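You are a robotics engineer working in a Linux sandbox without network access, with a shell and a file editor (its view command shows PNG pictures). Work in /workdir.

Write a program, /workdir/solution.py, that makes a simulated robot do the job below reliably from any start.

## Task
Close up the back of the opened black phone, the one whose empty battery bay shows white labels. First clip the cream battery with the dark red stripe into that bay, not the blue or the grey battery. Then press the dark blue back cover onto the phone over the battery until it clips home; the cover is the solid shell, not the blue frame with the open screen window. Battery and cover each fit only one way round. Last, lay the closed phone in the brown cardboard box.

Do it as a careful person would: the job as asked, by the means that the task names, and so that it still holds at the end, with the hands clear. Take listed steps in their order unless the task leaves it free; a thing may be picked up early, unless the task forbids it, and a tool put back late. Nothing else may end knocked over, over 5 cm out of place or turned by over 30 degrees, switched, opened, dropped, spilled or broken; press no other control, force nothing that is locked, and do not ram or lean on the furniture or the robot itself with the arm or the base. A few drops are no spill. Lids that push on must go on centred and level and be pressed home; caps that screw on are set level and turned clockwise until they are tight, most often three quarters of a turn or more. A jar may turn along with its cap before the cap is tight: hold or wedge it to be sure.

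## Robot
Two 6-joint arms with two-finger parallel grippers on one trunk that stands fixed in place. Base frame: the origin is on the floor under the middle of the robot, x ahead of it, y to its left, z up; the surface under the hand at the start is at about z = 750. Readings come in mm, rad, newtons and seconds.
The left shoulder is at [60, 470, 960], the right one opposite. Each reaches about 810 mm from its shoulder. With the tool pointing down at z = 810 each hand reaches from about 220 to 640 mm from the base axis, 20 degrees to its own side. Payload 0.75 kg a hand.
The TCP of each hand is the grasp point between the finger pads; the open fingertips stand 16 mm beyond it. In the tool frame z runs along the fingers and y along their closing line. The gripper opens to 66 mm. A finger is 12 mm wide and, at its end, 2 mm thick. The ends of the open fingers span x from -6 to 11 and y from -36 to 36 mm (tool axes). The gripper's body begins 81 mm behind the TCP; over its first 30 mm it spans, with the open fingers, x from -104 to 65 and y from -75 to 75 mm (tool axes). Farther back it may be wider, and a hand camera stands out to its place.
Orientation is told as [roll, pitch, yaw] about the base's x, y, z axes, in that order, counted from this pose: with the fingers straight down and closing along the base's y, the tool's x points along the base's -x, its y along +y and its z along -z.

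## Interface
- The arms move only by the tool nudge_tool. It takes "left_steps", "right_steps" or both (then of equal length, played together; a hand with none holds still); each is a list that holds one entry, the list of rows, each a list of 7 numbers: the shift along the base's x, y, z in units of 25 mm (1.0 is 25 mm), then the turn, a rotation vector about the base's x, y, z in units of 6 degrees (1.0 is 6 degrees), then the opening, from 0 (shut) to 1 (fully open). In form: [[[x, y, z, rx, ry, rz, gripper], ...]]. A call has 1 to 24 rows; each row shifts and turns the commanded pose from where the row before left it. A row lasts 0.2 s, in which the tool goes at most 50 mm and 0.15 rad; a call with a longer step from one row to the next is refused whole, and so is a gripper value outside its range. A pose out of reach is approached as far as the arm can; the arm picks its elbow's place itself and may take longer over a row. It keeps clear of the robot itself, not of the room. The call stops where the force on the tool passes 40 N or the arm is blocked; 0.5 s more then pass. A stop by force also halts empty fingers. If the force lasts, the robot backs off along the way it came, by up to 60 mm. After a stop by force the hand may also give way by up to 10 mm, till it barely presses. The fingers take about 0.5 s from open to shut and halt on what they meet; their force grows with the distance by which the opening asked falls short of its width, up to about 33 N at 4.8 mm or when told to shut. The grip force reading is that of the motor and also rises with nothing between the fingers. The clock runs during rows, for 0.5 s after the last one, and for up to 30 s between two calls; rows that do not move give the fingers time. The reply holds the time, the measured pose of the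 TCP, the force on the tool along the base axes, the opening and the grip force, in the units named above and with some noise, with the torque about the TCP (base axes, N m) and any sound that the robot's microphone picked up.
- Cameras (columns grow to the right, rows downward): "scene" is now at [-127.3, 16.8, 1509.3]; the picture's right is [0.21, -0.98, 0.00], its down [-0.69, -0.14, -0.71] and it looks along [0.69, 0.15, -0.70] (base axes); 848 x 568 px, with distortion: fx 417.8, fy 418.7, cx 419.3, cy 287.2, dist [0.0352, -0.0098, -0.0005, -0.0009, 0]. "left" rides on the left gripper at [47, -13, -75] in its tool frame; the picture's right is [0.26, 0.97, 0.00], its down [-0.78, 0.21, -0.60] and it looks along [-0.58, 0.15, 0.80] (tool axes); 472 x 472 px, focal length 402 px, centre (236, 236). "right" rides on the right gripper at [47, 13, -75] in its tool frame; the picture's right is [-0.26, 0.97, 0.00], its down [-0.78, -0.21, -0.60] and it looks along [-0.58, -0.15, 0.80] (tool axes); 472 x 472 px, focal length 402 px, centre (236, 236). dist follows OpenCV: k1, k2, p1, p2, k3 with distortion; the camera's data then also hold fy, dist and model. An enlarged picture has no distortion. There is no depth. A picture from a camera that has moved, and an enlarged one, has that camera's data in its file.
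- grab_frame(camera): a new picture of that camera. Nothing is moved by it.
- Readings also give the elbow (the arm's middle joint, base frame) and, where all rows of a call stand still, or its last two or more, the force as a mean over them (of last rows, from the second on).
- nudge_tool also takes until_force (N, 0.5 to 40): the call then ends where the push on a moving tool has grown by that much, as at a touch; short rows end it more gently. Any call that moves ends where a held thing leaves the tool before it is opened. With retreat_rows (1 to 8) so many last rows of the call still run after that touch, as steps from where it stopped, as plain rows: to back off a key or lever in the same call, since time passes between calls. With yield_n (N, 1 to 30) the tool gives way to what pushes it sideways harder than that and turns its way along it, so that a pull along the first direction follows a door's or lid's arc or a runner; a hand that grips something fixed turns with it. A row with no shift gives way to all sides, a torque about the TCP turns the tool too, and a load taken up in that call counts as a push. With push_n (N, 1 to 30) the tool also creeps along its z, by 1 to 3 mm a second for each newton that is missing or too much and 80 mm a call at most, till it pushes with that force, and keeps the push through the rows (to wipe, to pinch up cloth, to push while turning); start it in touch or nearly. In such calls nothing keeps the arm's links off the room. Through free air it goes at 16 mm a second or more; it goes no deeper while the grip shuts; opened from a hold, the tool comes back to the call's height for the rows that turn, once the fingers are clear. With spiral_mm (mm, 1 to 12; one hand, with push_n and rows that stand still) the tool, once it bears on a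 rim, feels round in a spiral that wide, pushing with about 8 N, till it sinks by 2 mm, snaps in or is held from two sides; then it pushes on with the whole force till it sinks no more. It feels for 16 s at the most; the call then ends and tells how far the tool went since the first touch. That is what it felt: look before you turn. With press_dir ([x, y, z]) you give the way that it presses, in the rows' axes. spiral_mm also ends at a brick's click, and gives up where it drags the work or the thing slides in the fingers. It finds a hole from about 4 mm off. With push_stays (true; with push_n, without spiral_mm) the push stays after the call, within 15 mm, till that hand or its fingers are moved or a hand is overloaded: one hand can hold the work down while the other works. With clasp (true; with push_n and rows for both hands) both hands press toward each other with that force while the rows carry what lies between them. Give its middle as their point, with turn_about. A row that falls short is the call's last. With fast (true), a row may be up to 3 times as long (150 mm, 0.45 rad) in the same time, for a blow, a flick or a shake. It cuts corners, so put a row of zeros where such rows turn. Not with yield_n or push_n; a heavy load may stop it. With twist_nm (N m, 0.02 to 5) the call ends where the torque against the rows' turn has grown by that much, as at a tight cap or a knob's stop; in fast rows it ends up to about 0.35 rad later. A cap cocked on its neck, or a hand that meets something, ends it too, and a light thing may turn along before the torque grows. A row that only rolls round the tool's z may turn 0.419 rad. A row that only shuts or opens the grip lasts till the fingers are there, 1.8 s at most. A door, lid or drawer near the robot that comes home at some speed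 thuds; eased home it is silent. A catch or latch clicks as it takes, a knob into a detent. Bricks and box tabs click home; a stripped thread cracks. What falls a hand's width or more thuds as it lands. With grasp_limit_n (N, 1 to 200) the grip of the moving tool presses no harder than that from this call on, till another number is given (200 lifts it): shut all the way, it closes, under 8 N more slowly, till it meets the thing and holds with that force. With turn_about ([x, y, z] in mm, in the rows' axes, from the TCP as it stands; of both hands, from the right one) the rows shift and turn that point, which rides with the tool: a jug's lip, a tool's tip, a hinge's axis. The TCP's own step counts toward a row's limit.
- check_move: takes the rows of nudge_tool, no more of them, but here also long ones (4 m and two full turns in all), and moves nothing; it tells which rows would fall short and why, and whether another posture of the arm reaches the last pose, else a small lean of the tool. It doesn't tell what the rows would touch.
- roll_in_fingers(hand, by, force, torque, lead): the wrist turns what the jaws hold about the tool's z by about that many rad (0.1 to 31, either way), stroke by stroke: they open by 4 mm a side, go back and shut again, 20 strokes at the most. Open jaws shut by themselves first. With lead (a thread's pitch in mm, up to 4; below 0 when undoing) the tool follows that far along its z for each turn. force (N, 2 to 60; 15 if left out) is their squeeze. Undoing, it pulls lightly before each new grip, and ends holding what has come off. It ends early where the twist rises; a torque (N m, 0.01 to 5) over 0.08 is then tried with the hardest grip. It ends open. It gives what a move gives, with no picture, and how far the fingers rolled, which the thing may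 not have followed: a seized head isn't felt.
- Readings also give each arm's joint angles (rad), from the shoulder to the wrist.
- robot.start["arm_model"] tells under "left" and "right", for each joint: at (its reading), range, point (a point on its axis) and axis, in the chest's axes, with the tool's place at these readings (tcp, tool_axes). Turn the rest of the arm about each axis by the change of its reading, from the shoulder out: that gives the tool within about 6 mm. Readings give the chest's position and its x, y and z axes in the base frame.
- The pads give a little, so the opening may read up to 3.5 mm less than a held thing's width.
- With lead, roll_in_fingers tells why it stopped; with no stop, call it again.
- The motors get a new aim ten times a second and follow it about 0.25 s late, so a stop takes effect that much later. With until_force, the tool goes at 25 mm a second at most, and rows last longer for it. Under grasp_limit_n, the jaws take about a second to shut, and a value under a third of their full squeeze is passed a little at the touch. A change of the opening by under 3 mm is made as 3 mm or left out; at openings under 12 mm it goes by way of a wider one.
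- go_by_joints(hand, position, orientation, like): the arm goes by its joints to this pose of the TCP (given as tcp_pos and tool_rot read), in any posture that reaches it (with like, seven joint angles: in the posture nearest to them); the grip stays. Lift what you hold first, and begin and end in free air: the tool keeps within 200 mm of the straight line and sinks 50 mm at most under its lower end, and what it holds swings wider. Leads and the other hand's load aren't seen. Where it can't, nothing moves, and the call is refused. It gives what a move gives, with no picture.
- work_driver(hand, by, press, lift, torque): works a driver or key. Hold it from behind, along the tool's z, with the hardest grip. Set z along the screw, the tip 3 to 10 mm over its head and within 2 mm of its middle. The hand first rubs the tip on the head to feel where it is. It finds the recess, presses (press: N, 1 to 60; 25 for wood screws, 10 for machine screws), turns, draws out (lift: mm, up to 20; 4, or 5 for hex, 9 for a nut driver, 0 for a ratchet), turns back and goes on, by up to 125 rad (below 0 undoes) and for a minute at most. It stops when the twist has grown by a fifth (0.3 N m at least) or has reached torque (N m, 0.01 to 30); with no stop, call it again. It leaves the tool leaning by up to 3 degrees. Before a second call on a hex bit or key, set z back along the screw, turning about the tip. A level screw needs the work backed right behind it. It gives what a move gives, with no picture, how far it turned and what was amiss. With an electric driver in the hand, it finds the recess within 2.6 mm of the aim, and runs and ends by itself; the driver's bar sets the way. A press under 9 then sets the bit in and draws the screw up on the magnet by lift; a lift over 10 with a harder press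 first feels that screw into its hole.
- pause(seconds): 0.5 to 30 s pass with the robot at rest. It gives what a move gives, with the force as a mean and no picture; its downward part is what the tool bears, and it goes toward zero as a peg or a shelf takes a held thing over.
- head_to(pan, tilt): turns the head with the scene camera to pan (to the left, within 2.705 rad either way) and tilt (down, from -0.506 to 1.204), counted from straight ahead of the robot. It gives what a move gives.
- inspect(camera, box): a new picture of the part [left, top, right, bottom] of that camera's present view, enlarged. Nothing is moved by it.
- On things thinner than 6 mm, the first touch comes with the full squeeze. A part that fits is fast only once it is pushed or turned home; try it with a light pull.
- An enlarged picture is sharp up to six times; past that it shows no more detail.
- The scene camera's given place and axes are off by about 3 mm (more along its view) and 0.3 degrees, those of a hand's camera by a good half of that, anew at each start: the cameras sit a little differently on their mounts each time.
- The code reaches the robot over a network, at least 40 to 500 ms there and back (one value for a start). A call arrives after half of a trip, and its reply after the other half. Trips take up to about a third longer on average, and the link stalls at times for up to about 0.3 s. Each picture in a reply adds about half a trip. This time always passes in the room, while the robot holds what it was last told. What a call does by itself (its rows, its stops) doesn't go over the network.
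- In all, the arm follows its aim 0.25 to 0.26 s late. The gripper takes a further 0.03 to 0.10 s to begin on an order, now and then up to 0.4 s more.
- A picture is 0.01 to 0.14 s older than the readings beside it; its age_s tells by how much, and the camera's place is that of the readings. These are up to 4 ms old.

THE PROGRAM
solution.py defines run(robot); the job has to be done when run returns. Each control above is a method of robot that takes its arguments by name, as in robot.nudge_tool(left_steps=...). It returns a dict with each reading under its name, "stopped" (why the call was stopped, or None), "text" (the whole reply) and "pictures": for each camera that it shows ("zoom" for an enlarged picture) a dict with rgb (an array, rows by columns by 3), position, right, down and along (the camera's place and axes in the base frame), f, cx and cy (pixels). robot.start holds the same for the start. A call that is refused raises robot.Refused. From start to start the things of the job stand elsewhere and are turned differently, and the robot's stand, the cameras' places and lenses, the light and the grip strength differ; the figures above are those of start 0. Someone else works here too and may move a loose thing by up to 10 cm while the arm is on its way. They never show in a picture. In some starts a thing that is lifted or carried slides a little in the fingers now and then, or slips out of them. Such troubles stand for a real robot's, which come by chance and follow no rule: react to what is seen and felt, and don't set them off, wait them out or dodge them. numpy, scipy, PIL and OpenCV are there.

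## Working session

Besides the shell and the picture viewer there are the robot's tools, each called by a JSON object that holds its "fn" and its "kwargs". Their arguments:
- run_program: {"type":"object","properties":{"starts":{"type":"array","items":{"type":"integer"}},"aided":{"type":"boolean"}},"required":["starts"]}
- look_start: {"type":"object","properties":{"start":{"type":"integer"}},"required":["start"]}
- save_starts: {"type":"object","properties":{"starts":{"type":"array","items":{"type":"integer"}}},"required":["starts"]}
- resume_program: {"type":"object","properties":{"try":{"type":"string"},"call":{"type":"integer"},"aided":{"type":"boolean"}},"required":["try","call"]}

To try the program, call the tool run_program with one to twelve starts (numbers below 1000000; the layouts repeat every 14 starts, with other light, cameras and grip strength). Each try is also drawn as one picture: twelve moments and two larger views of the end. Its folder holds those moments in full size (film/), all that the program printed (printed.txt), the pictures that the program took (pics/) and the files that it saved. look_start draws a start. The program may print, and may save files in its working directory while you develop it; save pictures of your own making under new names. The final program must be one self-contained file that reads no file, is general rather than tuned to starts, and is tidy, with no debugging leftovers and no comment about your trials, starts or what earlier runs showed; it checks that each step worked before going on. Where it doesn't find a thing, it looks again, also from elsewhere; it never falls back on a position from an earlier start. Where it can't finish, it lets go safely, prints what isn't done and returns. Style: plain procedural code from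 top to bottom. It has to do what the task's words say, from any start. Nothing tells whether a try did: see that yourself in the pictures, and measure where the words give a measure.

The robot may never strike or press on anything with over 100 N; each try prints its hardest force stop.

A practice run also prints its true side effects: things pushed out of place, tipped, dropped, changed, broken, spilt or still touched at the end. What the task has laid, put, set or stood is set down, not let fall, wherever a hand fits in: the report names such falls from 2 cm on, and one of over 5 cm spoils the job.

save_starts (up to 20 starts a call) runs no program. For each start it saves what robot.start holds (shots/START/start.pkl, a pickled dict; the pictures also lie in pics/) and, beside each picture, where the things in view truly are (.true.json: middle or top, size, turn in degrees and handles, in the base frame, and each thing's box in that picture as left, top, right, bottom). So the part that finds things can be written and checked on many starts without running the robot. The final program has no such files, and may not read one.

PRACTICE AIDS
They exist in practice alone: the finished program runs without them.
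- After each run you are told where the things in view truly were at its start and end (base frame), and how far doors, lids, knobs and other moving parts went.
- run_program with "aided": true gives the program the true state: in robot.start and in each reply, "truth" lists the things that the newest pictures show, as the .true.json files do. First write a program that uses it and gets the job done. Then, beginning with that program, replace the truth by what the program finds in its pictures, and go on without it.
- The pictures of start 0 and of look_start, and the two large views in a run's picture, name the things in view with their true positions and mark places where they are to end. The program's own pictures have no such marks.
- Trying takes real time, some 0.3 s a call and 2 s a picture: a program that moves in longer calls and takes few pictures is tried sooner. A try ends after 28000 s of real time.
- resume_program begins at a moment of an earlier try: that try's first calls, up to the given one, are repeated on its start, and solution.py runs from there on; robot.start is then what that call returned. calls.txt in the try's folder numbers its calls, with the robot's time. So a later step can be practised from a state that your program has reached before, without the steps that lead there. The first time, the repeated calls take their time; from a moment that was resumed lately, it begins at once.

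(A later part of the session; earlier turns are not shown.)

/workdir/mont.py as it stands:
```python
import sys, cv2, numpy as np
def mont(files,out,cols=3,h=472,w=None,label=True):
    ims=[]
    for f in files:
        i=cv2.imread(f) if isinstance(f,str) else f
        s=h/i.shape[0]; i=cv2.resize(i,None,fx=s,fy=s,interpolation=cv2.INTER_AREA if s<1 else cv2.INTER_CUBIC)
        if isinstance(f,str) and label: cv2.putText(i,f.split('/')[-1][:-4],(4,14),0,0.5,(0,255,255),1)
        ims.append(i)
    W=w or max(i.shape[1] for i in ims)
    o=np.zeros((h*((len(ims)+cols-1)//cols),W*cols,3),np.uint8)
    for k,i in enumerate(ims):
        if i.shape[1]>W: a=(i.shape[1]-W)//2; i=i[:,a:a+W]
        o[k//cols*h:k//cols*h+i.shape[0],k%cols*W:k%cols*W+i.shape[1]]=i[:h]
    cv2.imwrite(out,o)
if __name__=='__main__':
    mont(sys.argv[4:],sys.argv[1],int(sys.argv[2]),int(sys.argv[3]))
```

```bash
cd /workdir && ls && cat build.sh && cat src/a_motion.py
```

```text
__pycache__
ba2.py
ba_finger.py
ba_finger2.py
ba_phone.py
build.sh
dev.py
fric.py
fric2.py
kin.py
mains
mont.py
mt.py
pics
runs
shots
solution.py
src
start0
tmp
tv.py
vis.py
#!/bin/bash
cd /workdir; cat src/[a-y]_*.py ${1:-src/z_run.py} > solution.py; python3 -m py_compile solution.py
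"""Close up a keypad phone: clip in its battery, press on its back cover, lay it in the box.

Poses are 4x4 matrices in the base frame (mm). The head camera finds things, each hand's camera
measures them against its own fingers, and every step is looked at before the next one begins.
"""
import cv2
import numpy as np
from numpy.linalg import inv, norm
from scipy import ndimage
from scipy.spatial.transform import Rotation

HANDS = ("left", "right")
SIDE = {"left": 1, "right": -1}
BENCH = 750.0
FULL_OPEN = 66.0
JOINTS = [0, 1, 3, 4, 5, 6]
DOWN = np.diag([-1.0, 1.0, -1.0, 1.0])

world = {}
arms = {hand: {} for hand in HANDS}


class Trouble(Exception):
    """A step went wrong; the text says how."""


# ---------------------------------------------------------------- geometry

def shift(x=0.0, y=0.0, z=0.0):
    pose = np.eye(4)
    pose[:3, 3] = x, y, z
    return pose


def spin(vector):
    pose = np.eye(4)
    pose[:3, :3] = Rotation.from_rotvec(vector).as_matrix()
    return pose


def turn(x=0.0, y=0.0, z=0.0):
    return spin(np.radians([x, y, z]))


def rotvec(pose):
    return Rotation.from_matrix(pose[:3, :3]).as_rotvec()


def apply(pose, points):
    return np.asarray(points, float) @ pose[:3, :3].T + pose[:3, 3]


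def placed(position, pose):
    """The orientation of pose at another position."""
    result = pose.copy()
    result[:3, 3] = position
    return result


def yaw_of(pose):
    return np.degrees(np.arctan2(pose[1, 0], pose[0, 0]))


def tilt_of(pose):
    return np.degrees(np.arccos(np.clip(pose[2, 2], -1, 1)))


def gap_between(goal, pose):
    """Shift (mm) and rotation vector (rad) that lead from pose to goal."""
    return np.r_[goal[:3, 3] - pose[:3, 3], rotvec(goal @ inv(pose))]


# ---------------------------------------------------------------- arms

def call(name, **arguments):
    reply = getattr(world["robot"], name)(**arguments)
    if "left_tcp_pos" in reply:
        world["readings"] = reply
    return reply


def reading(hand, name):
    return np.array(world["readings"][f"{hand}_{name}"])


def read_pose(hand):
    pose = shift(*reading(hand, "tcp_pos"))
    pose[:3, :3] = Rotation.from_euler("xyz", reading(hand, "tool_rot")).as_matrix()
    return pose @ DOWN


def tool_pose(hand):
    """The tool's pose, with the error of the read orientation taken out."""
    pose = read_pose(hand)
    return placed(pose[:3, 3], arms[hand]["skew"] @ pose)


def forward(hand, angles):
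    """The read pose of the tool at these joint angles, and its Jacobian."""
    model = world["robot"].start["arm_model"][hand]
    chain = shift(*world["robot"].start["chest position"])
    axes, points = [], []
    for joint, angle in zip(JOINTS, angles):
        axis, point = np.array(model["axis"][joint]), np.array(model["point"][joint])
        axes.append(chain[:3, :3] @ axis)
        points.append(apply(chain, point))
        chain = chain @ shift(*point) @ spin(axis * (angle - model["at"][joint])) @ shift(*-point)
    tool = shift(*model["tcp"])
    tool[:3, :3] = Rotation.from_matrix(np.transpose(model["tool_axes"])).as_matrix()
    tool = chain @ tool
    return tool, np.vstack([np.cross(axes, tool[:3, 3] - points).T, np.transpose(axes)])


def solve(hand, pose, angles):
    """Joint angles near the given ones for a read pose, or None if it is out of reach."""
    angles = np.array(angles, float)
    for _ in range(40):
        tool, jacobian = forward(hand, angles)
        step = np.linalg.lstsq(jacobian, gap_between(pose, tool), rcond=None)[0]
        angles += step / max(1.0, abs(step).max() / 0.3)
        if abs(step).max() < 1e-5:
            return angles
    return None


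def joints_now(hand):
    angles = reading(hand, "joint angles")[JOINTS]
    exact = solve(hand, read_pose(hand), angles)
    return angles if exact is None else exact


def joints_for(hand, goal):
    """Joint angles that bring the tool to goal with some travel to spare, or None."""
    model = world["robot"].start["arm_model"][hand]
    angles = solve(hand, placed(goal[:3, 3], inv(arms[hand]["skew"]) @ goal), np.array(model["at"])[JOINTS])
    if angles is None:
        return None
    angles = (angles + np.pi) % (2 * np.pi) - np.pi
    low, high = np.array(model["range"])[JOINTS].T
    inside = np.all(angles > low + 0.03) and np.all(angles < high - 0.03)
    return angles if inside and angles[2] > 0.4 and angles[4] > 0.2 else None


def friction(hand, angles):
    """By how much each joint's command must lead the joint to keep it moving (rad)."""
    lever = abs(forward(hand, angles)[1][2, 1])
    return np.array([3.0, 2.8 + 0.0375 * lever, 9.5, 2.0, 4.5, 3.0]) / 1000


def send(hand, rows, **options):
    return call("nudge_tool", **{f"{hand}_steps": [[list(map(float, row)) for row in rows]]}, **options)


def still_rows(hand, count):
    return [[0.0] * 6 + [arms[hand]["opening"] / FULL_OPEN]] * count


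def move(hand, goal, pace=22.0, rest=0, **options):
    """Go straight to goal at pace mm a row, leading every joint by its friction."""
    arm = arms[hand]
    first, last = joints_now(hand), joints_for(hand, goal)
    if last is None:
        raise Trouble(f"the {hand} arm cannot reach {np.round(goal[:3, 3])}")
    origin = read_pose(hand)[:3, 3]
    swing = abs(last - first)[[0, 3, 4, 5]].sum()
    count = int(np.ceil(max(norm(goal[:3, 3] - origin) / pace, swing / min(0.12, 0.012 * pace), 1)))
    width = friction(hand, last)
    lead, dragged = arm["lead"], first
    commands = [forward(hand, first + lead)[0]]
    for part in np.arange(1, count + 1) / count:
        between = first + part * (last - first)
        angles = solve(hand, placed(origin + part * (goal[:3, 3] - origin), forward(hand, between)[0]), between)
        angles = between if angles is None else angles
        moving = abs(angles - dragged) > 0.0006
        lead = np.where(moving, np.sign(angles - dragged) * width, lead)
        dragged = np.where(moving, angles, dragged)
        commands.append(forward(hand, angles + lead)[0])
    rows = []
    for before, after in zip(commands, commands[1:]):
        step = gap_between(after, before)
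        pieces = int(np.ceil(max(norm(step[:3]) / 48, norm(step[3:]) / 0.145, 1)))
        rows += [[*step[:3] / 25 / pieces, *np.degrees(step[3:]) / 6 / pieces, arm["opening"] / FULL_OPEN]] * pieces
    rows += still_rows(hand, rest)
    for index in range(0, len(rows), 24):
        reply = send(hand, rows[index:index + 24], **options)
        if reply["stopped"]:
            break
    reached = joints_now(hand)
    arm["lead"] = np.where(abs(reached - first) > 0.012, lead, np.clip(last + lead - reached, -width, width))
    return reply
```

```bash
cd /workdir && cat vis.py && cat ba_phone.py && cat ba2.py && cat dev.py && cat mains/motion_test.py && cat mt.py
```

```text
import numpy as np, cv2
from scipy import ndimage
from scipy.spatial.transform import Rotation as Rot
def frame(p=(0,0,0),R=None):
    T=np.eye(4); T[:3,3]=p
    if R is not None: T[:3,:3]=R
    return T
def turn(axis,deg): return Rot.from_euler(axis,deg,degrees=True).as_matrix()
def apply(T,P): return np.asarray(P)@T[:3,:3].T+T[:3,3]
def project(pic,P):
    d=np.asarray(P)-pic['position']; z=np.maximum(d@pic['along'],1.)
    return np.stack([pic['cx']+pic['f']*(d@pic['right'])/z, pic['cy']+pic['f']*(d@pic['down'])/z],-1)
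def outline(x0,x1,y0,y1,r,z,gap=1.5,n=None):
    """points and outward normals"""
    P=[];N=[]
    cs=[(x1-r,y1-r),(x0+r,y1-r),(x0+r,y0+r),(x1-r,y0+r)]
    for k in range(4):
        a=np.array(cs[k]); b=np.array(cs[(k+1)%4]); ang=np.pi/2*(k+1); nn=np.array([np.cos(ang),np.sin(ang)])
        if r>1.5:
            for t in ang-np.pi/2*np.array([5,3,1])/6: e=np.array([np.cos(t),np.sin(t)]); P.append(a+r*e); N.append(e)
        L=np.linalg.norm(b-a); m=int(round(L/gap)) if n is None else n[k%2]
        for t in (np.arange(m)+1)/(m+1): P.append(a+t*(b-a)+r*nn); N.append(nn)
    P=np.array(P);N=np.array(N)
    return np.c_[P,np.full(len(P),z)],np.c_[N,np.zeros(len(N))]
def find_edges(pic,P,N,W,reach):
    """P,N world. W colour weights (inside minus outside). returns uv, n, offset, strength"""
    uv=project(pic,P); tang=project(pic,P+0.5*np.cross([0,0,1.],N))-uv
    tang/=np.linalg.norm(tang,axis=1)[:,None]
    n=np.c_[-tang[:,1],tang[:,0]]
    n*=np.sign(np.sum(n*(project(pic,P+0.5*N)-uv),1))[:,None]
    s=np.arange(-reach-4,reach+4.01,0.5)
    pts=uv[:,None,None]+s[None,:,None,None]*n[:,None,None]+np.arange(-2,3)[None,None,:,None]*tang[:,None,None]-0.5
    pts=pts.astype(np.float32).reshape(len(P),-1,2)
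    col=cv2.remap(pic['rgb'].astype(np.float32),pts[...,0],pts[...,1],cv2.INTER_LINEAR,borderMode=cv2.BORDER_REPLICATE).reshape(len(P),len(s),5,3).mean(2)
    g=-ndimage.gaussian_filter1d(np.einsum('nsc,nc->ns',col,W),1.6,axis=1,order=1)*2
    g=g[:,7:-7]; s=s[7:-7]
    peak=(g[:,1:-1]>g[:,:-2])&(g[:,1:-1]>=g[:,2:])
    sc=np.where(peak,g[:,1:-1],0)*np.exp(-0.5*(s[1:-1]/reach)**2)
    k=sc.argmax(1)+1; i=np.arange(len(P))
    a,b,c=g[i,k-1],g[i,k],g[i,k+1]
    off=s[k]+0.25*(a-c)/np.minimum(a-2*b+c,-1e-6)
    h,w=pic['rgb'].shape[:2]
    ok=(sc.max(1)>0)&(uv>3).all(1)&(uv[:,0]<w-3)&(uv[:,1]<h-3)
    return uv+off[:,None]*n*ok[:,None],n,np.where(ok,b,0)
from vis import *
import pickle
from scipy.optimize import least_squares
np.set_printoptions(suppress=True,linewidth=200,precision=2)
M,L,PICS=pickle.load(open('runs/004_start13/log.pkl','rb'))
DARK=-np.ones(3)/3; LIGHT=-DARK
g0=dict(hw=23.5,r=6,zb=-9.5,inset=0,bx0=-4.75,bx1=49.05,by=17.5,bd=-5,lx0=25,lx1=46,ly=14.5,sx0=4,sx1=21,sy0=1.5,sy1=15,lensx=-42,lensy=-8,lensr=3.3)
def model(g):
    o=[]
    o.append((outline(-57,57,-g['hw'],g['hw'],g['r'],0,n=(60,24)),'far',DARK))
    o.append((outline(-57+g['inset'],57-g['inset'],-g['hw']+g['inset'],g['hw']-g['inset'],g['r'],g['zb'],n=(60,24)),'near',DARK))
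    o.append((outline(g['bx0'],g['bx1'],-g['by'],g['by'],0,0,n=(30,20)),'wall',DARK))
    o.append((outline(g['lx0'],g['lx1'],-g['ly'],g['ly'],0,g['bd'],n=(12,16)),'floor',LIGHT))
    o.append((outline(g['sx0'],g['sx1'],g['sy0'],g['sy1'],0,g['bd'],n=(10,8)),'floor',LIGHT))
    o.append((outline(g['sx0'],g['sx1'],-g['sy1'],-g['sy0'],0,g['bd'],n=(10,8)),'floor',LIGHT))
    o.append((outline(g['lensx']-g['lensr'],g['lensx']+g['lensr'],g['lensy']-g['lensr'],g['lensy']+g['lensr'],g['lensr'],0,n=(1,1)),'mark',DARK))
    P=np.vstack([a[0][0] for a in o]);N=np.vstack([a[0][1] for a in o])
    K=np.concatenate([[a[1]]*len(a[0][0]) for a in o]);W=np.vstack([[a[2]]*len(a[0][0]) for a in o])
    I=np.concatenate([[i]*len(a[0][0]) for i,a in enumerate(o)])
    return P,N,K,W,I
def visible(P,N,K,eye,g):
    d=eye-P; face=np.sum(d*N,1)/np.linalg.norm(d,axis=1)
    top=P+d*(-P[:,2:]/d[:,2:])
    inb=(top[:,0]>g['bx0']+.7)&(top[:,0]<g['bx1']-.7)&(abs(top[:,1])<g['by']-.7)
    return np.select([K=='far',K=='near',K=='wall',K=='floor'],[face<0,face>0.03,face<-0.12,inb],True)
def TT(x,T0): return T0@frame(x[:3],Rot.from_rotvec(x[3:6]).as_matrix())
def coarse(pic,T0,g):
    P,N,K,W,I=model(g); best=(-1,)
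    v=visible(P,N,K,apply(np.linalg.inv(T0),pic['position']),g)
    gr=cv2.GaussianBlur(np.log(pic['rgb'].mean(2)+20).astype(np.float32),(0,0),3)
    for yaw in range(-8,9,2):
      for dx in range(-16,17,1):
        for dy in range(-16,17,1):
            T=T0@frame((dx,dy,0),turn('z',yaw))
            a=project(pic,apply(T,P[v]-N[v])).astype(int).clip(0,471);b=project(pic,apply(T,P[v]+N[v])).astype(int).clip(0,471)
            s=np.sum(np.clip((gr[a[:,1],a[:,0]]-gr[b[:,1],b[:,0]])*W[v].sum(1),-.3,.3))
            if s>best[0]: best=(s,T,dx,dy,yaw)
    print(best[0],best[2:]); return best[1]
T0=frame((330,14,760.5),turn('z',-1))
g=dict(g0); keys=list(g)
Ts=[coarse(PICS[3*k][2],T0,g) for k in range(4)]
for it,reach in enumerate([3,2.5,2,1.5,1.5,1,1,.7,.7,.5]):
    P,N,K,W,I=model(g); obs=[]
    for j,pp in enumerate(PICS):
        pic=pp[2]; T=Ts[j//3]
        v=visible(P,N,K,apply(np.linalg.inv(T),pic['position']),g)
        uv,n,st=find_edges(pic,apply(T,P),N@T[:3,:3].T,W,max(2,reach*pic['f']/130))
        v&=st>3
        obs.append((j,v,uv[v],n[v]))
    free=keys if it>=2 else []
    def res(x):
        gg=dict(g); gg.update(zip(free,x[24:])); P=model(gg)[0]
        return np.concatenate([np.sum((project(PICS[j][2],apply(TT(x[j//3*6:],Ts[j//3]),P[v]))-uv)*n,1) for j,v,uv,n in obs])
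    x0=np.r_[np.zeros(24),[g[k] for k in free]]
    s=least_squares(res,x0,loss='cauchy',f_scale=max(.4,reach),x_scale='jac',max_nfev=20)
    Ts=[TT(s.x[6*k:],Ts[k]) for k in range(4)]; g.update(zip(free,s.x[24:]))
    print(reach,np.median(abs(s.fun)),len(s.fun))
print({k:round(float(v),2) for k,v in g.items()})
for T in Ts: print(T[:3,3],Rot.from_matrix(T[:3,:3]).as_euler('xyz',degrees=True))
ims=[]
P,N,K,W,I=model(g)
for j,v,uv,n in obs:
    pic=PICS[j][2]; im=(255*(pic['rgb'][...,::-1]/255.)**0.6).astype(np.uint8).copy()
    u=project(pic,apply(Ts[j//3],P[v])); e=np.sum((u-uv)*n,1)
    print(j,[ (round(float(np.median(e[I[v]==i])),2) if (I[v]==i).any() else None) for i in range(7)])
    for a,b in zip(u,e): cv2.circle(im,(int(a[0]),int(a[1])),1,(0,255,0) if abs(b)<.7 else (0,0,255),-1)
    ims.append(im)
from mont import mont
mont([ims[i] for i in (0,1,3,4,6,9)],'tmp/a.png',3)
from vis import *
import pickle,sys
from scipy.optimize import least_squares
np.set_printoptions(suppress=True,linewidth=200,precision=2)
M,L,PICS=pickle.load(open('runs/005_start3/log.pkl','rb'))
DARK=-np.ones(3)/3; LIGHT=-DARK
YEL=np.array([.5,.5,-1]); BLUE=np.array([-.7,-.5,.5]); RED=np.array([0,-1.,0])
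which=sys.argv[1]
def sel(o,f):
    P,N=o; k=f(N); return P[k],N[k]
if which=='bat':
  PICS=PICS[:8]; T0=frame((350,-100,790))
  g0=dict(hw=17,zt=-.3,zb=-4.7,cap=-24.8,capx=-26.5,sx0=-23.5,sx1=26,sy0=-16.5,sy1=-7,mx0=-22,mx1=-19.3,my0=-2.5,my1=-1.2)
  def parts(g):
    return [(sel(outline(-26.5,26.5,-g['hw'],g['hw'],0,g['zt'],n=(30,20)),lambda N:N[:,0]>-.5),'far',YEL),
      (sel(outline(-26.5,26.5,-g['hw'],g['hw'],0,g['zb'],n=(30,20)),lambda N:N[:,0]>-.5),'near',YEL),
      (sel(outline(-26.5,26.5,-g['hw'],g['hw'],0,g['zt'],n=(30,20)),lambda N:N[:,0]<-.5),'far',DARK),
      (sel(outline(-26.5,26.5,-g['hw'],g['hw'],0,g['zb'],n=(30,20)),lambda N:N[:,0]<-.5),'near',DARK),
      (sel(outline(g['cap'],26.5,-g['hw'],g['hw'],0,0,n=(30,20)),lambda N:N[:,0]<-.5),'mark',LIGHT),
      (outline(g['sx0'],g['sx1'],g['sy0'],g['sy1'],0,0,n=(30,6)),'mark',RED),
      (outline(g['mx0'],g['mx1'],g['my0'],g['my1'],0,0,n=(3,1)),'mark',DARK)]
else:
  PICS=PICS[13:21]; T0=frame((350,150,784))
  g0=dict(hw=26,r=8,zt=-.3,zb=-7,ax0=-53,ax1=-28,ay0=-20,ay1=4,ar=4,bx0=-53,bx1=-29.5,by0=12.5,by1=21.5,br=3,zw=-1.2)
  def parts(g):
    return [(outline(-59.5,59.5,-g['hw'],g['hw'],g['r'],g['zt'],n=(60,24)),'far',BLUE),
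      (outline(-59.5,59.5,-g['hw'],g['hw'],g['r'],g['zb'],n=(60,24)),'near',BLUE),
      (outline(g['ax0'],g['ax1'],g['ay0'],g['ay1'],g['ar'],0,n=(12,12)),'near',-BLUE),
      (outline(g['ax0'],g['ax1'],g['ay0'],g['ay1'],g['ar'],g['zw'],n=(12,12)),'far',-BLUE),
      (outline(g['bx0'],g['bx1'],g['by0'],g['by1'],g['br'],0,n=(12,3)),'near',-BLUE),
      (outline(g['bx0'],g['bx1'],g['by0'],g['by1'],g['br'],g['zw'],n=(12,3)),'far',-BLUE)]
def model(g):
    o=parts(g)
    P=np.vstack([a[0][0] for a in o]);N=np.vstack([a[0][1] for a in o])
    K=np.concatenate([[a[1]]*len(a[0][0]) for a in o]);W=np.vstack([[a[2]]*len(a[0][0]) for a in o])
    I=np.concatenate([[i]*len(a[0][0]) for i,a in enumerate(o)])
    return P,N,K,W,I
def visible(P,N,K,eye,g):
    d=eye-P; face=np.sum(d*N,1)/np.linalg.norm(d,axis=1)
    return np.select([K=='far',K=='near'],[face<0,face>0.0],True)
def TT(x,T0): return T0@frame(x[:3],Rot.from_rotvec(x[3:6]).as_matrix())
def coarse(pic,T0,g):
    P,N,K,W,I=model(g); best=(-1,)
    v=visible(P,N,K,apply(np.linalg.inv(T0),pic['position']),g)
    gr=cv2.GaussianBlur(pic['rgb'].astype(np.float32),(0,0),3)
    for yaw in range(-8,9,2):
      for dx in range(-16,17,1):
        for dy in range(-16,17,1):
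            T=T0@frame((dx,dy,0),turn('z',yaw))
            a=project(pic,apply(T,P[v]-N[v])).astype(int).clip(0,471);b=project(pic,apply(T,P[v]+N[v])).astype(int).clip(0,471)
            s=np.sum(np.clip(((gr[a[:,1],a[:,0]]-gr[b[:,1],b[:,0]])*W[v]).sum(1),-30,30))
            if s>best[0]: best=(s,T,dx,dy,yaw)
    print(best[0],best[2:]); return best[1]
g=dict(g0); keys=list(g)
Ts=[coarse(PICS[2*k][2],T0,g) for k in range(4)]
for it,reach in enumerate([3,2.5,2,1.5,1.5,1,1,.7,.7,.5]):
    P,N,K,W,I=model(g); obs=[]
    for j,pp in enumerate(PICS):
        pic=pp[2]; T=Ts[j//2]
        v=visible(P,N,K,apply(np.linalg.inv(T),pic['position']),g)
        uv,n,st=find_edges(pic,apply(T,P),N@T[:3,:3].T,W,max(2,reach*pic['f']/130))
        v&=st>3
        obs.append((j,v,uv[v],n[v]))
    free=keys if it>=2 else []
    def res(x):
        gg=dict(g); gg.update(zip(free,x[24:])); P=model(gg)[0]
        return np.concatenate([np.sum((project(PICS[j][2],apply(TT(x[j//2*6:],Ts[j//2]),P[v]))-uv)*n,1) for j,v,uv,n in obs]+[.3*(x[24:]-[g0[k] for k in free])])
    x0=np.r_[np.zeros(24),[g[k] for k in free]]
    s=least_squares(res,x0,loss='cauchy',f_scale=max(.4,reach),x_scale='jac',max_nfev=20)
    Ts=[TT(s.x[6*k:],Ts[k]) for k in range(4)]; g.update(zip(free,s.x[24:]))
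print(reach,np.median(abs(s.fun)),len(s.fun))
print({k:round(float(v),2) for k,v in g.items()})
for T in Ts: print(T[:3,3],Rot.from_matrix(T[:3,:3]).as_euler('xyz',degrees=True))
ims=[]
P,N,K,W,I=model(g)
for j,v,uv,n in obs:
    pic=PICS[j][2]; im=(255*(pic['rgb'][...,::-1]/255.)**0.8).astype(np.uint8).copy()
    u=project(pic,apply(Ts[j//2],P[v])); e=np.sum((u-uv)*n,1)
    print(j,[ (round(float(np.median(e[I[v]==i])),2) if (I[v]==i).any() else None) for i in range(7)])
    for a,b in zip(u,e): cv2.circle(im,(int(a[0]),int(a[1])),1,(0,255,0) if abs(b)<.7 else (0,0,255),-1)
    ims.append(im)
from mont import mont
mont(ims,f'tmp/{which}.png',4,380)
import numpy as np, cv2, pickle
from kin import *
np.set_printoptions(suppress=True,linewidth=200,precision=2)
def Rz(y,p=0,r=0): return Rot.from_euler('z',y,degrees=True).as_matrix()@Rot.from_euler('y',p,degrees=True).as_matrix()@Rot.from_euler('x',r,degrees=True).as_matrix()@D
def proj(c,P):
    d=np.array(P)-c['position']; z=d@c['along']
    return np.stack([c['cx']+c['f']*(d@c['right'])/z, c['cy']+c['f']*(d@c['down'])/z],-1)
class Dev:
    def __init__(s,robot):
        s.robot=robot; s.r=robot.start; s.C={h:pose(robot.start,h) for h in ('left','right')}; s.g={'left':1.,'right':1.}; s.LOG=[]; s.PICS=[]
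        s.T={}
        s.truth(robot.start)
    def truth(s,r):
        for t in r.get('truth') or []:
            if 'centre' in t: s.T[t['name']]=t
    def move(s,h,p,R,g=None,tag='',hold=0,step=25,**kw):
        if g is not None: s.g[h]=g
        g=s.g[h]
        p0,R0=s.C[h]
        d=np.array(p)-p0; w=Rot.from_matrix(R@R0.T).as_rotvec()
        n=int(min(24-hold,max(1,np.ceil(np.linalg.norm(d)/step),np.ceil(np.linalg.norm(w)/0.12))))
        row=list(d/n/25)+list(np.degrees(w)/n/6)+[g]
        r=s.r=s.robot.nudge_tool(**{h+'_steps':[[row]*n+[[0]*6+[g]]*hold]},**kw)
        s.C[h]=(np.array(p,float),R)
        pm,Rm=pose(r,h)
        print(tag,h,np.round(p,1),'err',np.round(pm-p,1),np.round(np.degrees(Rot.from_matrix(Rm@R.T).as_rotvec()),2),'F',r[h+'_contact_force'],r[h+'_opening'],r['time'],r['stopped'],extra(r))
        s.LOG.append((tag,h,s.C[h],{k:v for k,v in r.items() if k!='pictures'}))
        return r
    def zoom(s,cam,box,tag=''):
        r=s.robot.inspect(camera=cam,box=[int(round(b)) for b in box]); s.truth(r)
        s.PICS.append((tag,cam,r['pictures']['zoom'],{k:v for k,v in s.r.items() if k!='pictures'},dict(s.T)))
        return r['pictures']['zoom']
    def grab(s,cam,tag=''):
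        r=s.robot.grab_frame(camera=cam); s.truth(r)
        s.PICS.append((tag,cam,r['pictures'][cam],{k:v for k,v in s.r.items() if k!='pictures'},dict(s.T)))
        return r['pictures'][cam]
    def save(s):
        pickle.dump((s.robot.start.get('arm_model'),s.LOG,s.PICS),open('log.pkl','wb'))
def extra(r):
    keys=set(r)
    return [l for l in r['text'].split('\n') if l.split(':')[0] not in keys and 'joints allow' not in l]

import sys,pickle
def run(robot):
    sys.stdout=open('out.txt','w'); np.set_printoptions(suppress=True,linewidth=200,precision=1)
    world.update(robot=robot,readings=robot.start)
    for h in HANDS: arms[h].update(skew=np.eye(4),lead=np.zeros(6),opening=66.)
    rng=np.random.default_rng(1); LOG=[]
    for h in HANDS:
        o=HANDS[h=='left']
        move(o,shift(300,SIDE[o]*330,950)@DOWN)
        base=shift(300,20,850)@turn(SIDE[h]*-8,10)@DOWN
        for k in range(14):
            goal=shift(*rng.uniform(-1,1,3)*[12,12,12])@base@turn(*rng.uniform(-3,3,3))
            for it in range(5):
                q0=joints_now(h); l0=arms[h]['lead'].copy(); qg=joints_for(h,goal)
                r=move(h,goal,pace=6 if k else 22,rest=1)
                e=gap_between(goal,tool_pose(h)); q1=joints_now(h)
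                print(h,k,it,e[:3],np.degrees(e[3:]),'want',(qg-q0)*1000,'got',(q1-q0)*1000,r['stopped'],r['time'])
                LOG.append((h,k,it,e,qg-q0,q1-q0,l0))
    pickle.dump(LOG,open('log.pkl','wb')); sys.stdout.flush()
import pickle,sys,numpy as np
np.set_printoptions(suppress=True,linewidth=200,precision=2)
L=pickle.load(open(sys.argv[1]+'/log.pkl','rb'))
for it in range(5):
    e=np.array([l[3] for l in L if l[2]==it and l[1]>0]); print(it,'rms',np.sqrt((e[:,:3]**2).mean(0)),np.degrees(np.sqrt((e[:,3:]**2).mean(0))),'max',abs(e[:,:3]).max(0),'median norm',np.median(np.linalg.norm(e[:,:3],axis=1)))
for j in range(6):
    w=np.array([l[4][j] for l in L if l[1]>0])*1000; g=np.array([l[5][j] for l in L if l[1]>0])*1000; l0=np.array([l[6][j] for l in L if l[1]>0])
    s=''
    for nm,k in (('same,big',(w*l0>0)&(abs(w)>8)),('rev,big',(w*l0<0)&(abs(w)>8)),('same,small',(w*l0>0)&(abs(w)<8)&(abs(w)>.6)),('rev,small',(w*l0<0)&(abs(w)<8)&(abs(w)>.6)),('none',abs(w)<.6)):
        o=((g-w)*np.sign(w))[k]; s+=f' | {nm} n={k.sum():2d} over {o.mean():5.1f} sd {o.std():3.1f}'
    print(j,s)
```

View /workdir/start0/pics/000_scene.png

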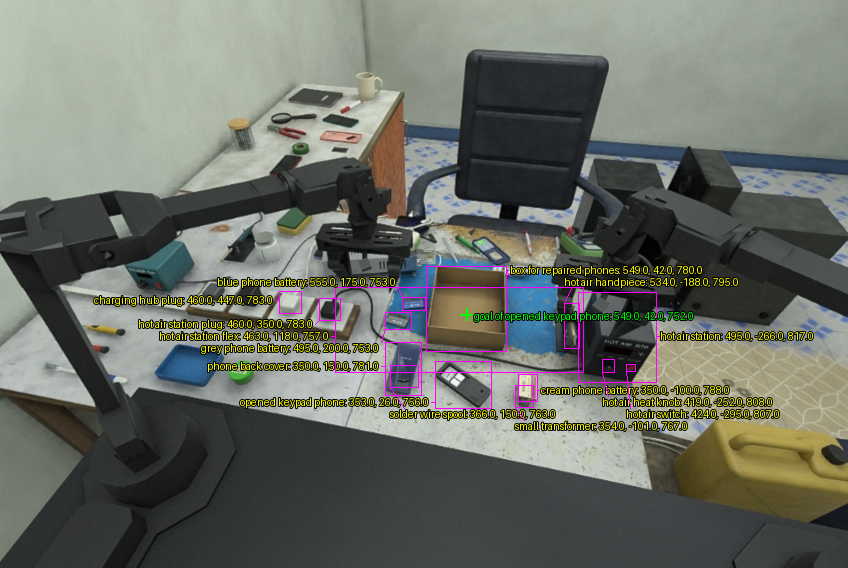

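```bash
cd /workdir && ls runs runs/008* shots/0 shots/0/pics && cat shots/0/pics/*scene*.true.json | head -c 3000; python3 mt.py runs/008_start0; cat ba_finger2.py
```

```text
runs:
002_start0
003_start0
004_start13
005_start3
006_start1
007_start10
007_start4
008_start2

runs/008_start2:
calls.txt
film
film.png
log.pkl
out.txt
pics
printed.txt
solution.py

shots/0:
pics
start.pkl

shots/0/pics:
000_left.json
000_left.png
000_left.true.json
000_right.json
000_right.png
000_right.true.json
000_scene.json
000_scene.png
000_scene.true.json
{"time_s": 0.0, "things": [{"name": "opened keypad phone", "centre": [353.0, 26.0, 756.0], "size": [47.0, 114.0, 10.0], "yaw": 151.0, "tilt": 1, "foot_top_z": [750.0, 761.0], "box": [435, 361, 491, 408]}, {"name": "box for repaired phones", "top": [549.0, 42.0, 752.0], "size": [190.0, 160.0], "yaw": -176.0}, {"name": "phone back cover", "centre": [350.0, 150.0, 781.0], "size": [52.0, 119.0, 7.0], "yaw": 90.0, "tilt": 0, "foot_top_z": [777.0, 784.0], "box": [385, 342, 421, 395]}, {"name": "cream phone battery", "centre": [350.0, -100.0, 788.0], "size": [34.0, 53.0, 5.0], "yaw": 90.0, "tilt": 0, "foot_top_z": [785.0, 790.0], "box": [518, 374, 537, 401]}, {"name": "solder wire spool", "centre": [366.0, 150.0, 763.0], "size": [57.0, 88.0, 27.0], "yaw": 90.0, "tilt": 0, "foot_top_z": [750.0, 777.0], "box": [390, 365, 418, 387]}, {"name": "hot air heat knob", "centre": [419.0, -252.0, 808.0], "handles": [[418.0, -252.0, 808.0]], "moves": "turns", "axis": [1.0, 0.0, 0.0], "pivot": [427.0, -252.0, 808.0], "now": -0.0, "shut_open": [-120.0, 120.0], "box": [602, 359, 614, 372]}, {"name": "small transformer", "centre": [354.0, -101.0, 767.0], "size": [31.0, 53.0, 35.0], "yaw": 90.0, "tilt": 0, "foot_top_z": [750.0, 785.0], "box": [515, 385, 533, 407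]}, {"name": "hot air station plug", "centre": [460.0, 350.0, 783.0], "size": [36.0, 40.0, 43.0], "yaw": 90.0, "tilt": 0, "foot_top_z": [761.0, 804.0], "box": [319, 298, 340, 320]}, {"name": "hot air switch", "centre": [424.0, -295.0, 807.0], "handles": [[422.0, -295.0, 807.0]], "moves": "turns", "axis": [0.0, -1.0, 0.0], "pivot": [427.0, -295.0, 808.0], "now": 12.0, "shut_open": [12.0, -12.0], "box": [626, 364, 635, 371]}, {"name": "hot air station flex", "centre": [463.0, 118.0, 757.0], "corners": [[435.0, -215.0, 764.0], [435.0, -215.0, 764.0], [573.0, 324.0, 756.0], [493.0, 350.0, 794.0]], "top_z": 794.0, "box": [335, 287, 583, 372]}, {"name": "grey phone battery", "centre": [495.0, 200.0, 753.0], "size": [34.0, 53.0, 5.0], "yaw": 172.0, "tilt": 0, "foot_top_z": [750.0, 755.0], "box": [385, 312, 411, 329]}, {"name": "hot air station", "centre": [495.0, -266.0, 817.0], "size": [100.0, 136.0, 135.0], "yaw": -90.0, "tilt": 0, "foot_top_z": [750.0, 885.0], "box": [578, 292, 656, 382]}, {"name": "blue phone battery", "centre": [555.0, 175.0, 753.0], "size": [34.0, 53.0, 5.0], "yaw": -160.0, "tilt": 0, "foot_top_z": [750.0, 755.0], "box": [402, 297, 425, 310]}, {"name": "hot air handpiece", "centre": [534.0, -188.0, 795.0], "size": [184.0, 32.0, 32.0], "yaw": -180.0, "tilt": 15, "foot_top_z": [756.0, 834.0], "box": [564, 303, 579, 348]}, {"name": "charging hub plug", "centre": [460.0, 447.0, 783.0], "size": [36.0, 40.0, 43.0], "yaw": 90.0, "tilt": 0, "foot_top_z": [761.0, 804.0], "box": [279, 291, 301, 313]}, {"name": "box for repaired phones", "centre": [549.0, 42.0, 780.0], "size": [200.0, 170.0, 60.0], "yaw": -176.0, "tilt": 0, "foot_top_z": [750.0, 810.0], "box": [426, 266, 506, 351]}]}from vis import *
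import pickle,sys
from scipy.optimize import least_squares
np.set_printoptions(suppress=True,linewidth=200,precision=2)
views=pickle.load(open('tmp/fviews.pkl','rb'))
ids=sorted(set(v[0] for v in views))
print(np.array([v[1]['position'] for v in views[-28:] if v[0][1]=='right']).T)
def edge_search(pic,P,Tn,s,reach):
    uv=project(pic,P); tang=project(pic,P+Tn*.5)-uv; tang/=np.linalg.norm(tang,axis=1)[:,None]
    n=np.c_[-tang[:,1],tang[:,0]]*s
    ss=np.arange(-reach-4,reach+4.01,0.5)
    pts=uv[:,None,None]+ss[None,:,None,None]*n[:,None,None]+np.arange(-2,3)[None,None,:,None]*tang[:,None,None]-0.5
    pts=pts.astype(np.float32).reshape(len(P),-1,2)
    col=cv2.remap(pic['rgb'].astype(np.float32).mean(2),pts[...,0],pts[...,1],cv2.INTER_LINEAR,borderMode=cv2.BORDER_REPLICATE).reshape(len(P),len(ss),5).mean(2)
    g=ndimage.gaussian_filter1d(col,1.6,axis=1,order=1)*2
    g=g[:,7:-7]; ss=ss[7:-7]
    k=(g[:,1:-1]*np.exp(-.5*(ss[1:-1]/reach)**2)).argmax(1)+1; i=np.arange(len(P))
    a,b,c=g[i,k-1],g[i,k],g[i,k+1]
    off=ss[k]+np.clip(0.25*(a-c)/np.minimum(a-2*b+c,-1e-6),-.5,.5)
    ok=(uv>3).all(1)&(uv<469).all(1)&(b>6)
    return uv+off[:,None]*n,n,ok
# params per side: xa,za,xb,zb,cx,t,dx,dy
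G=np.array([[8,16.5,-1.9,16.5,-6,2,8,17,0,0,0]]*2,float)
def lines(g,s,o):
    A=np.array([g[0],s*(o/2+g[8]),g[1]]);B=np.array([g[2],s*(o/2+g[9]),g[3]]);C=B+[g[4],s*g[10],-40];A2=A+[0,s*g[5],0];Dd=A2+[g[6],s*g[7],-40]
    P=[];T=[]
    for a,b,t in ((A,B,np.linspace(.12,.88,10)),(B,C,np.linspace(.03,.5,12)),(Dd,A2,np.linspace(.5,.97,12))):
        P.append(a+t[:,None]*(b-a)); T.append([(b-a)/np.linalg.norm(b-a)]*len(t))
    return np.vstack(P),np.vstack(T)
SYM=float(sys.argv[1])
off=np.zeros((len(ids),3))
for reach in [4,4,3,3,2,2,1,1,.6,.6,.4]:
    obs=[]
    for key,pic,o,tag in views:
        for si,s in enumerate((-1,1)):
            P,T=lines(G[si],s,o); uv,n,ok=edge_search(pic,P+off[ids.index(key)],T,s,max(2,reach*pic['f']/100))
            if ok.any(): obs.append((ids.index(key),pic,o,si,s,ok,uv[ok],n[ok]))
    def res(x):
        g=x[:22].reshape(2,11); of=x[22:].reshape(-1,3)
        return np.concatenate([np.sum((project(pic,lines(g[si],s,o)[0][ok]+of[k])-uv)*n,1)*(400/pic['f'])**.5 for k,pic,o,si,s,ok,uv,n in obs]+[.2*x[22:],(g-g[::-1]).ravel()*SYM])
    from scipy.sparse import lil_matrix
    x0=np.r_[G.ravel(),off.ravel()]
    S=lil_matrix((len(res(x0)),len(x0)),dtype=int); r=0
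    for k,pic,o,si,s,ok,uv,n in obs: S[r:r+len(uv),si*11:si*11+11]=1; S[r:r+len(uv),22+3*k:25+3*k]=1; r+=len(uv)
    for j in range(off.size): S[r+j,22+j]=1
    S[r+off.size:,:22]=1
    so=least_squares(res,x0,loss='soft_l1',f_scale=max(.3,reach/2),jac_sparsity=S,max_nfev=25,x_scale='jac',tr_options={'atol':1e-10,'btol':1e-10})
    G=so.x[:22].reshape(2,11); off=so.x[22:].reshape(-1,3)
print(reach,np.median(abs(so.fun)),len(so.fun))
print(G); print(off.T, off.mean(0),off.std(0))
ims=[]
for key,pic,o,tag in [views[i] for i in (0,2,5,6,9,10,-1,-4)]:
    im=(255*(pic['rgb'][...,::-1]/255.)**0.6).astype(np.uint8).copy()
    for si,s in enumerate((-1,1)):
        for a in project(pic,lines(G[si],s,o)[0]+off[ids.index(key)]): cv2.circle(im,(int(a[0]),int(a[1])),1,(0,255,0),-1)
    ims.append(im)
from mont import mont
mont(ims,'tmp/a.png',4,360)Traceback (most recent call last):
  File "/workdir/mt.py", line 3, in <module>
    L=pickle.load(open(sys.argv[1]+'/log.pkl','rb'))
                  ~~~~^^^^^^^^^^^^^^^^^^^^^^^^^^^^^
FileNotFoundError: [Errno 2] No such file or directory: 'runs/008_start0/log.pkl'
```

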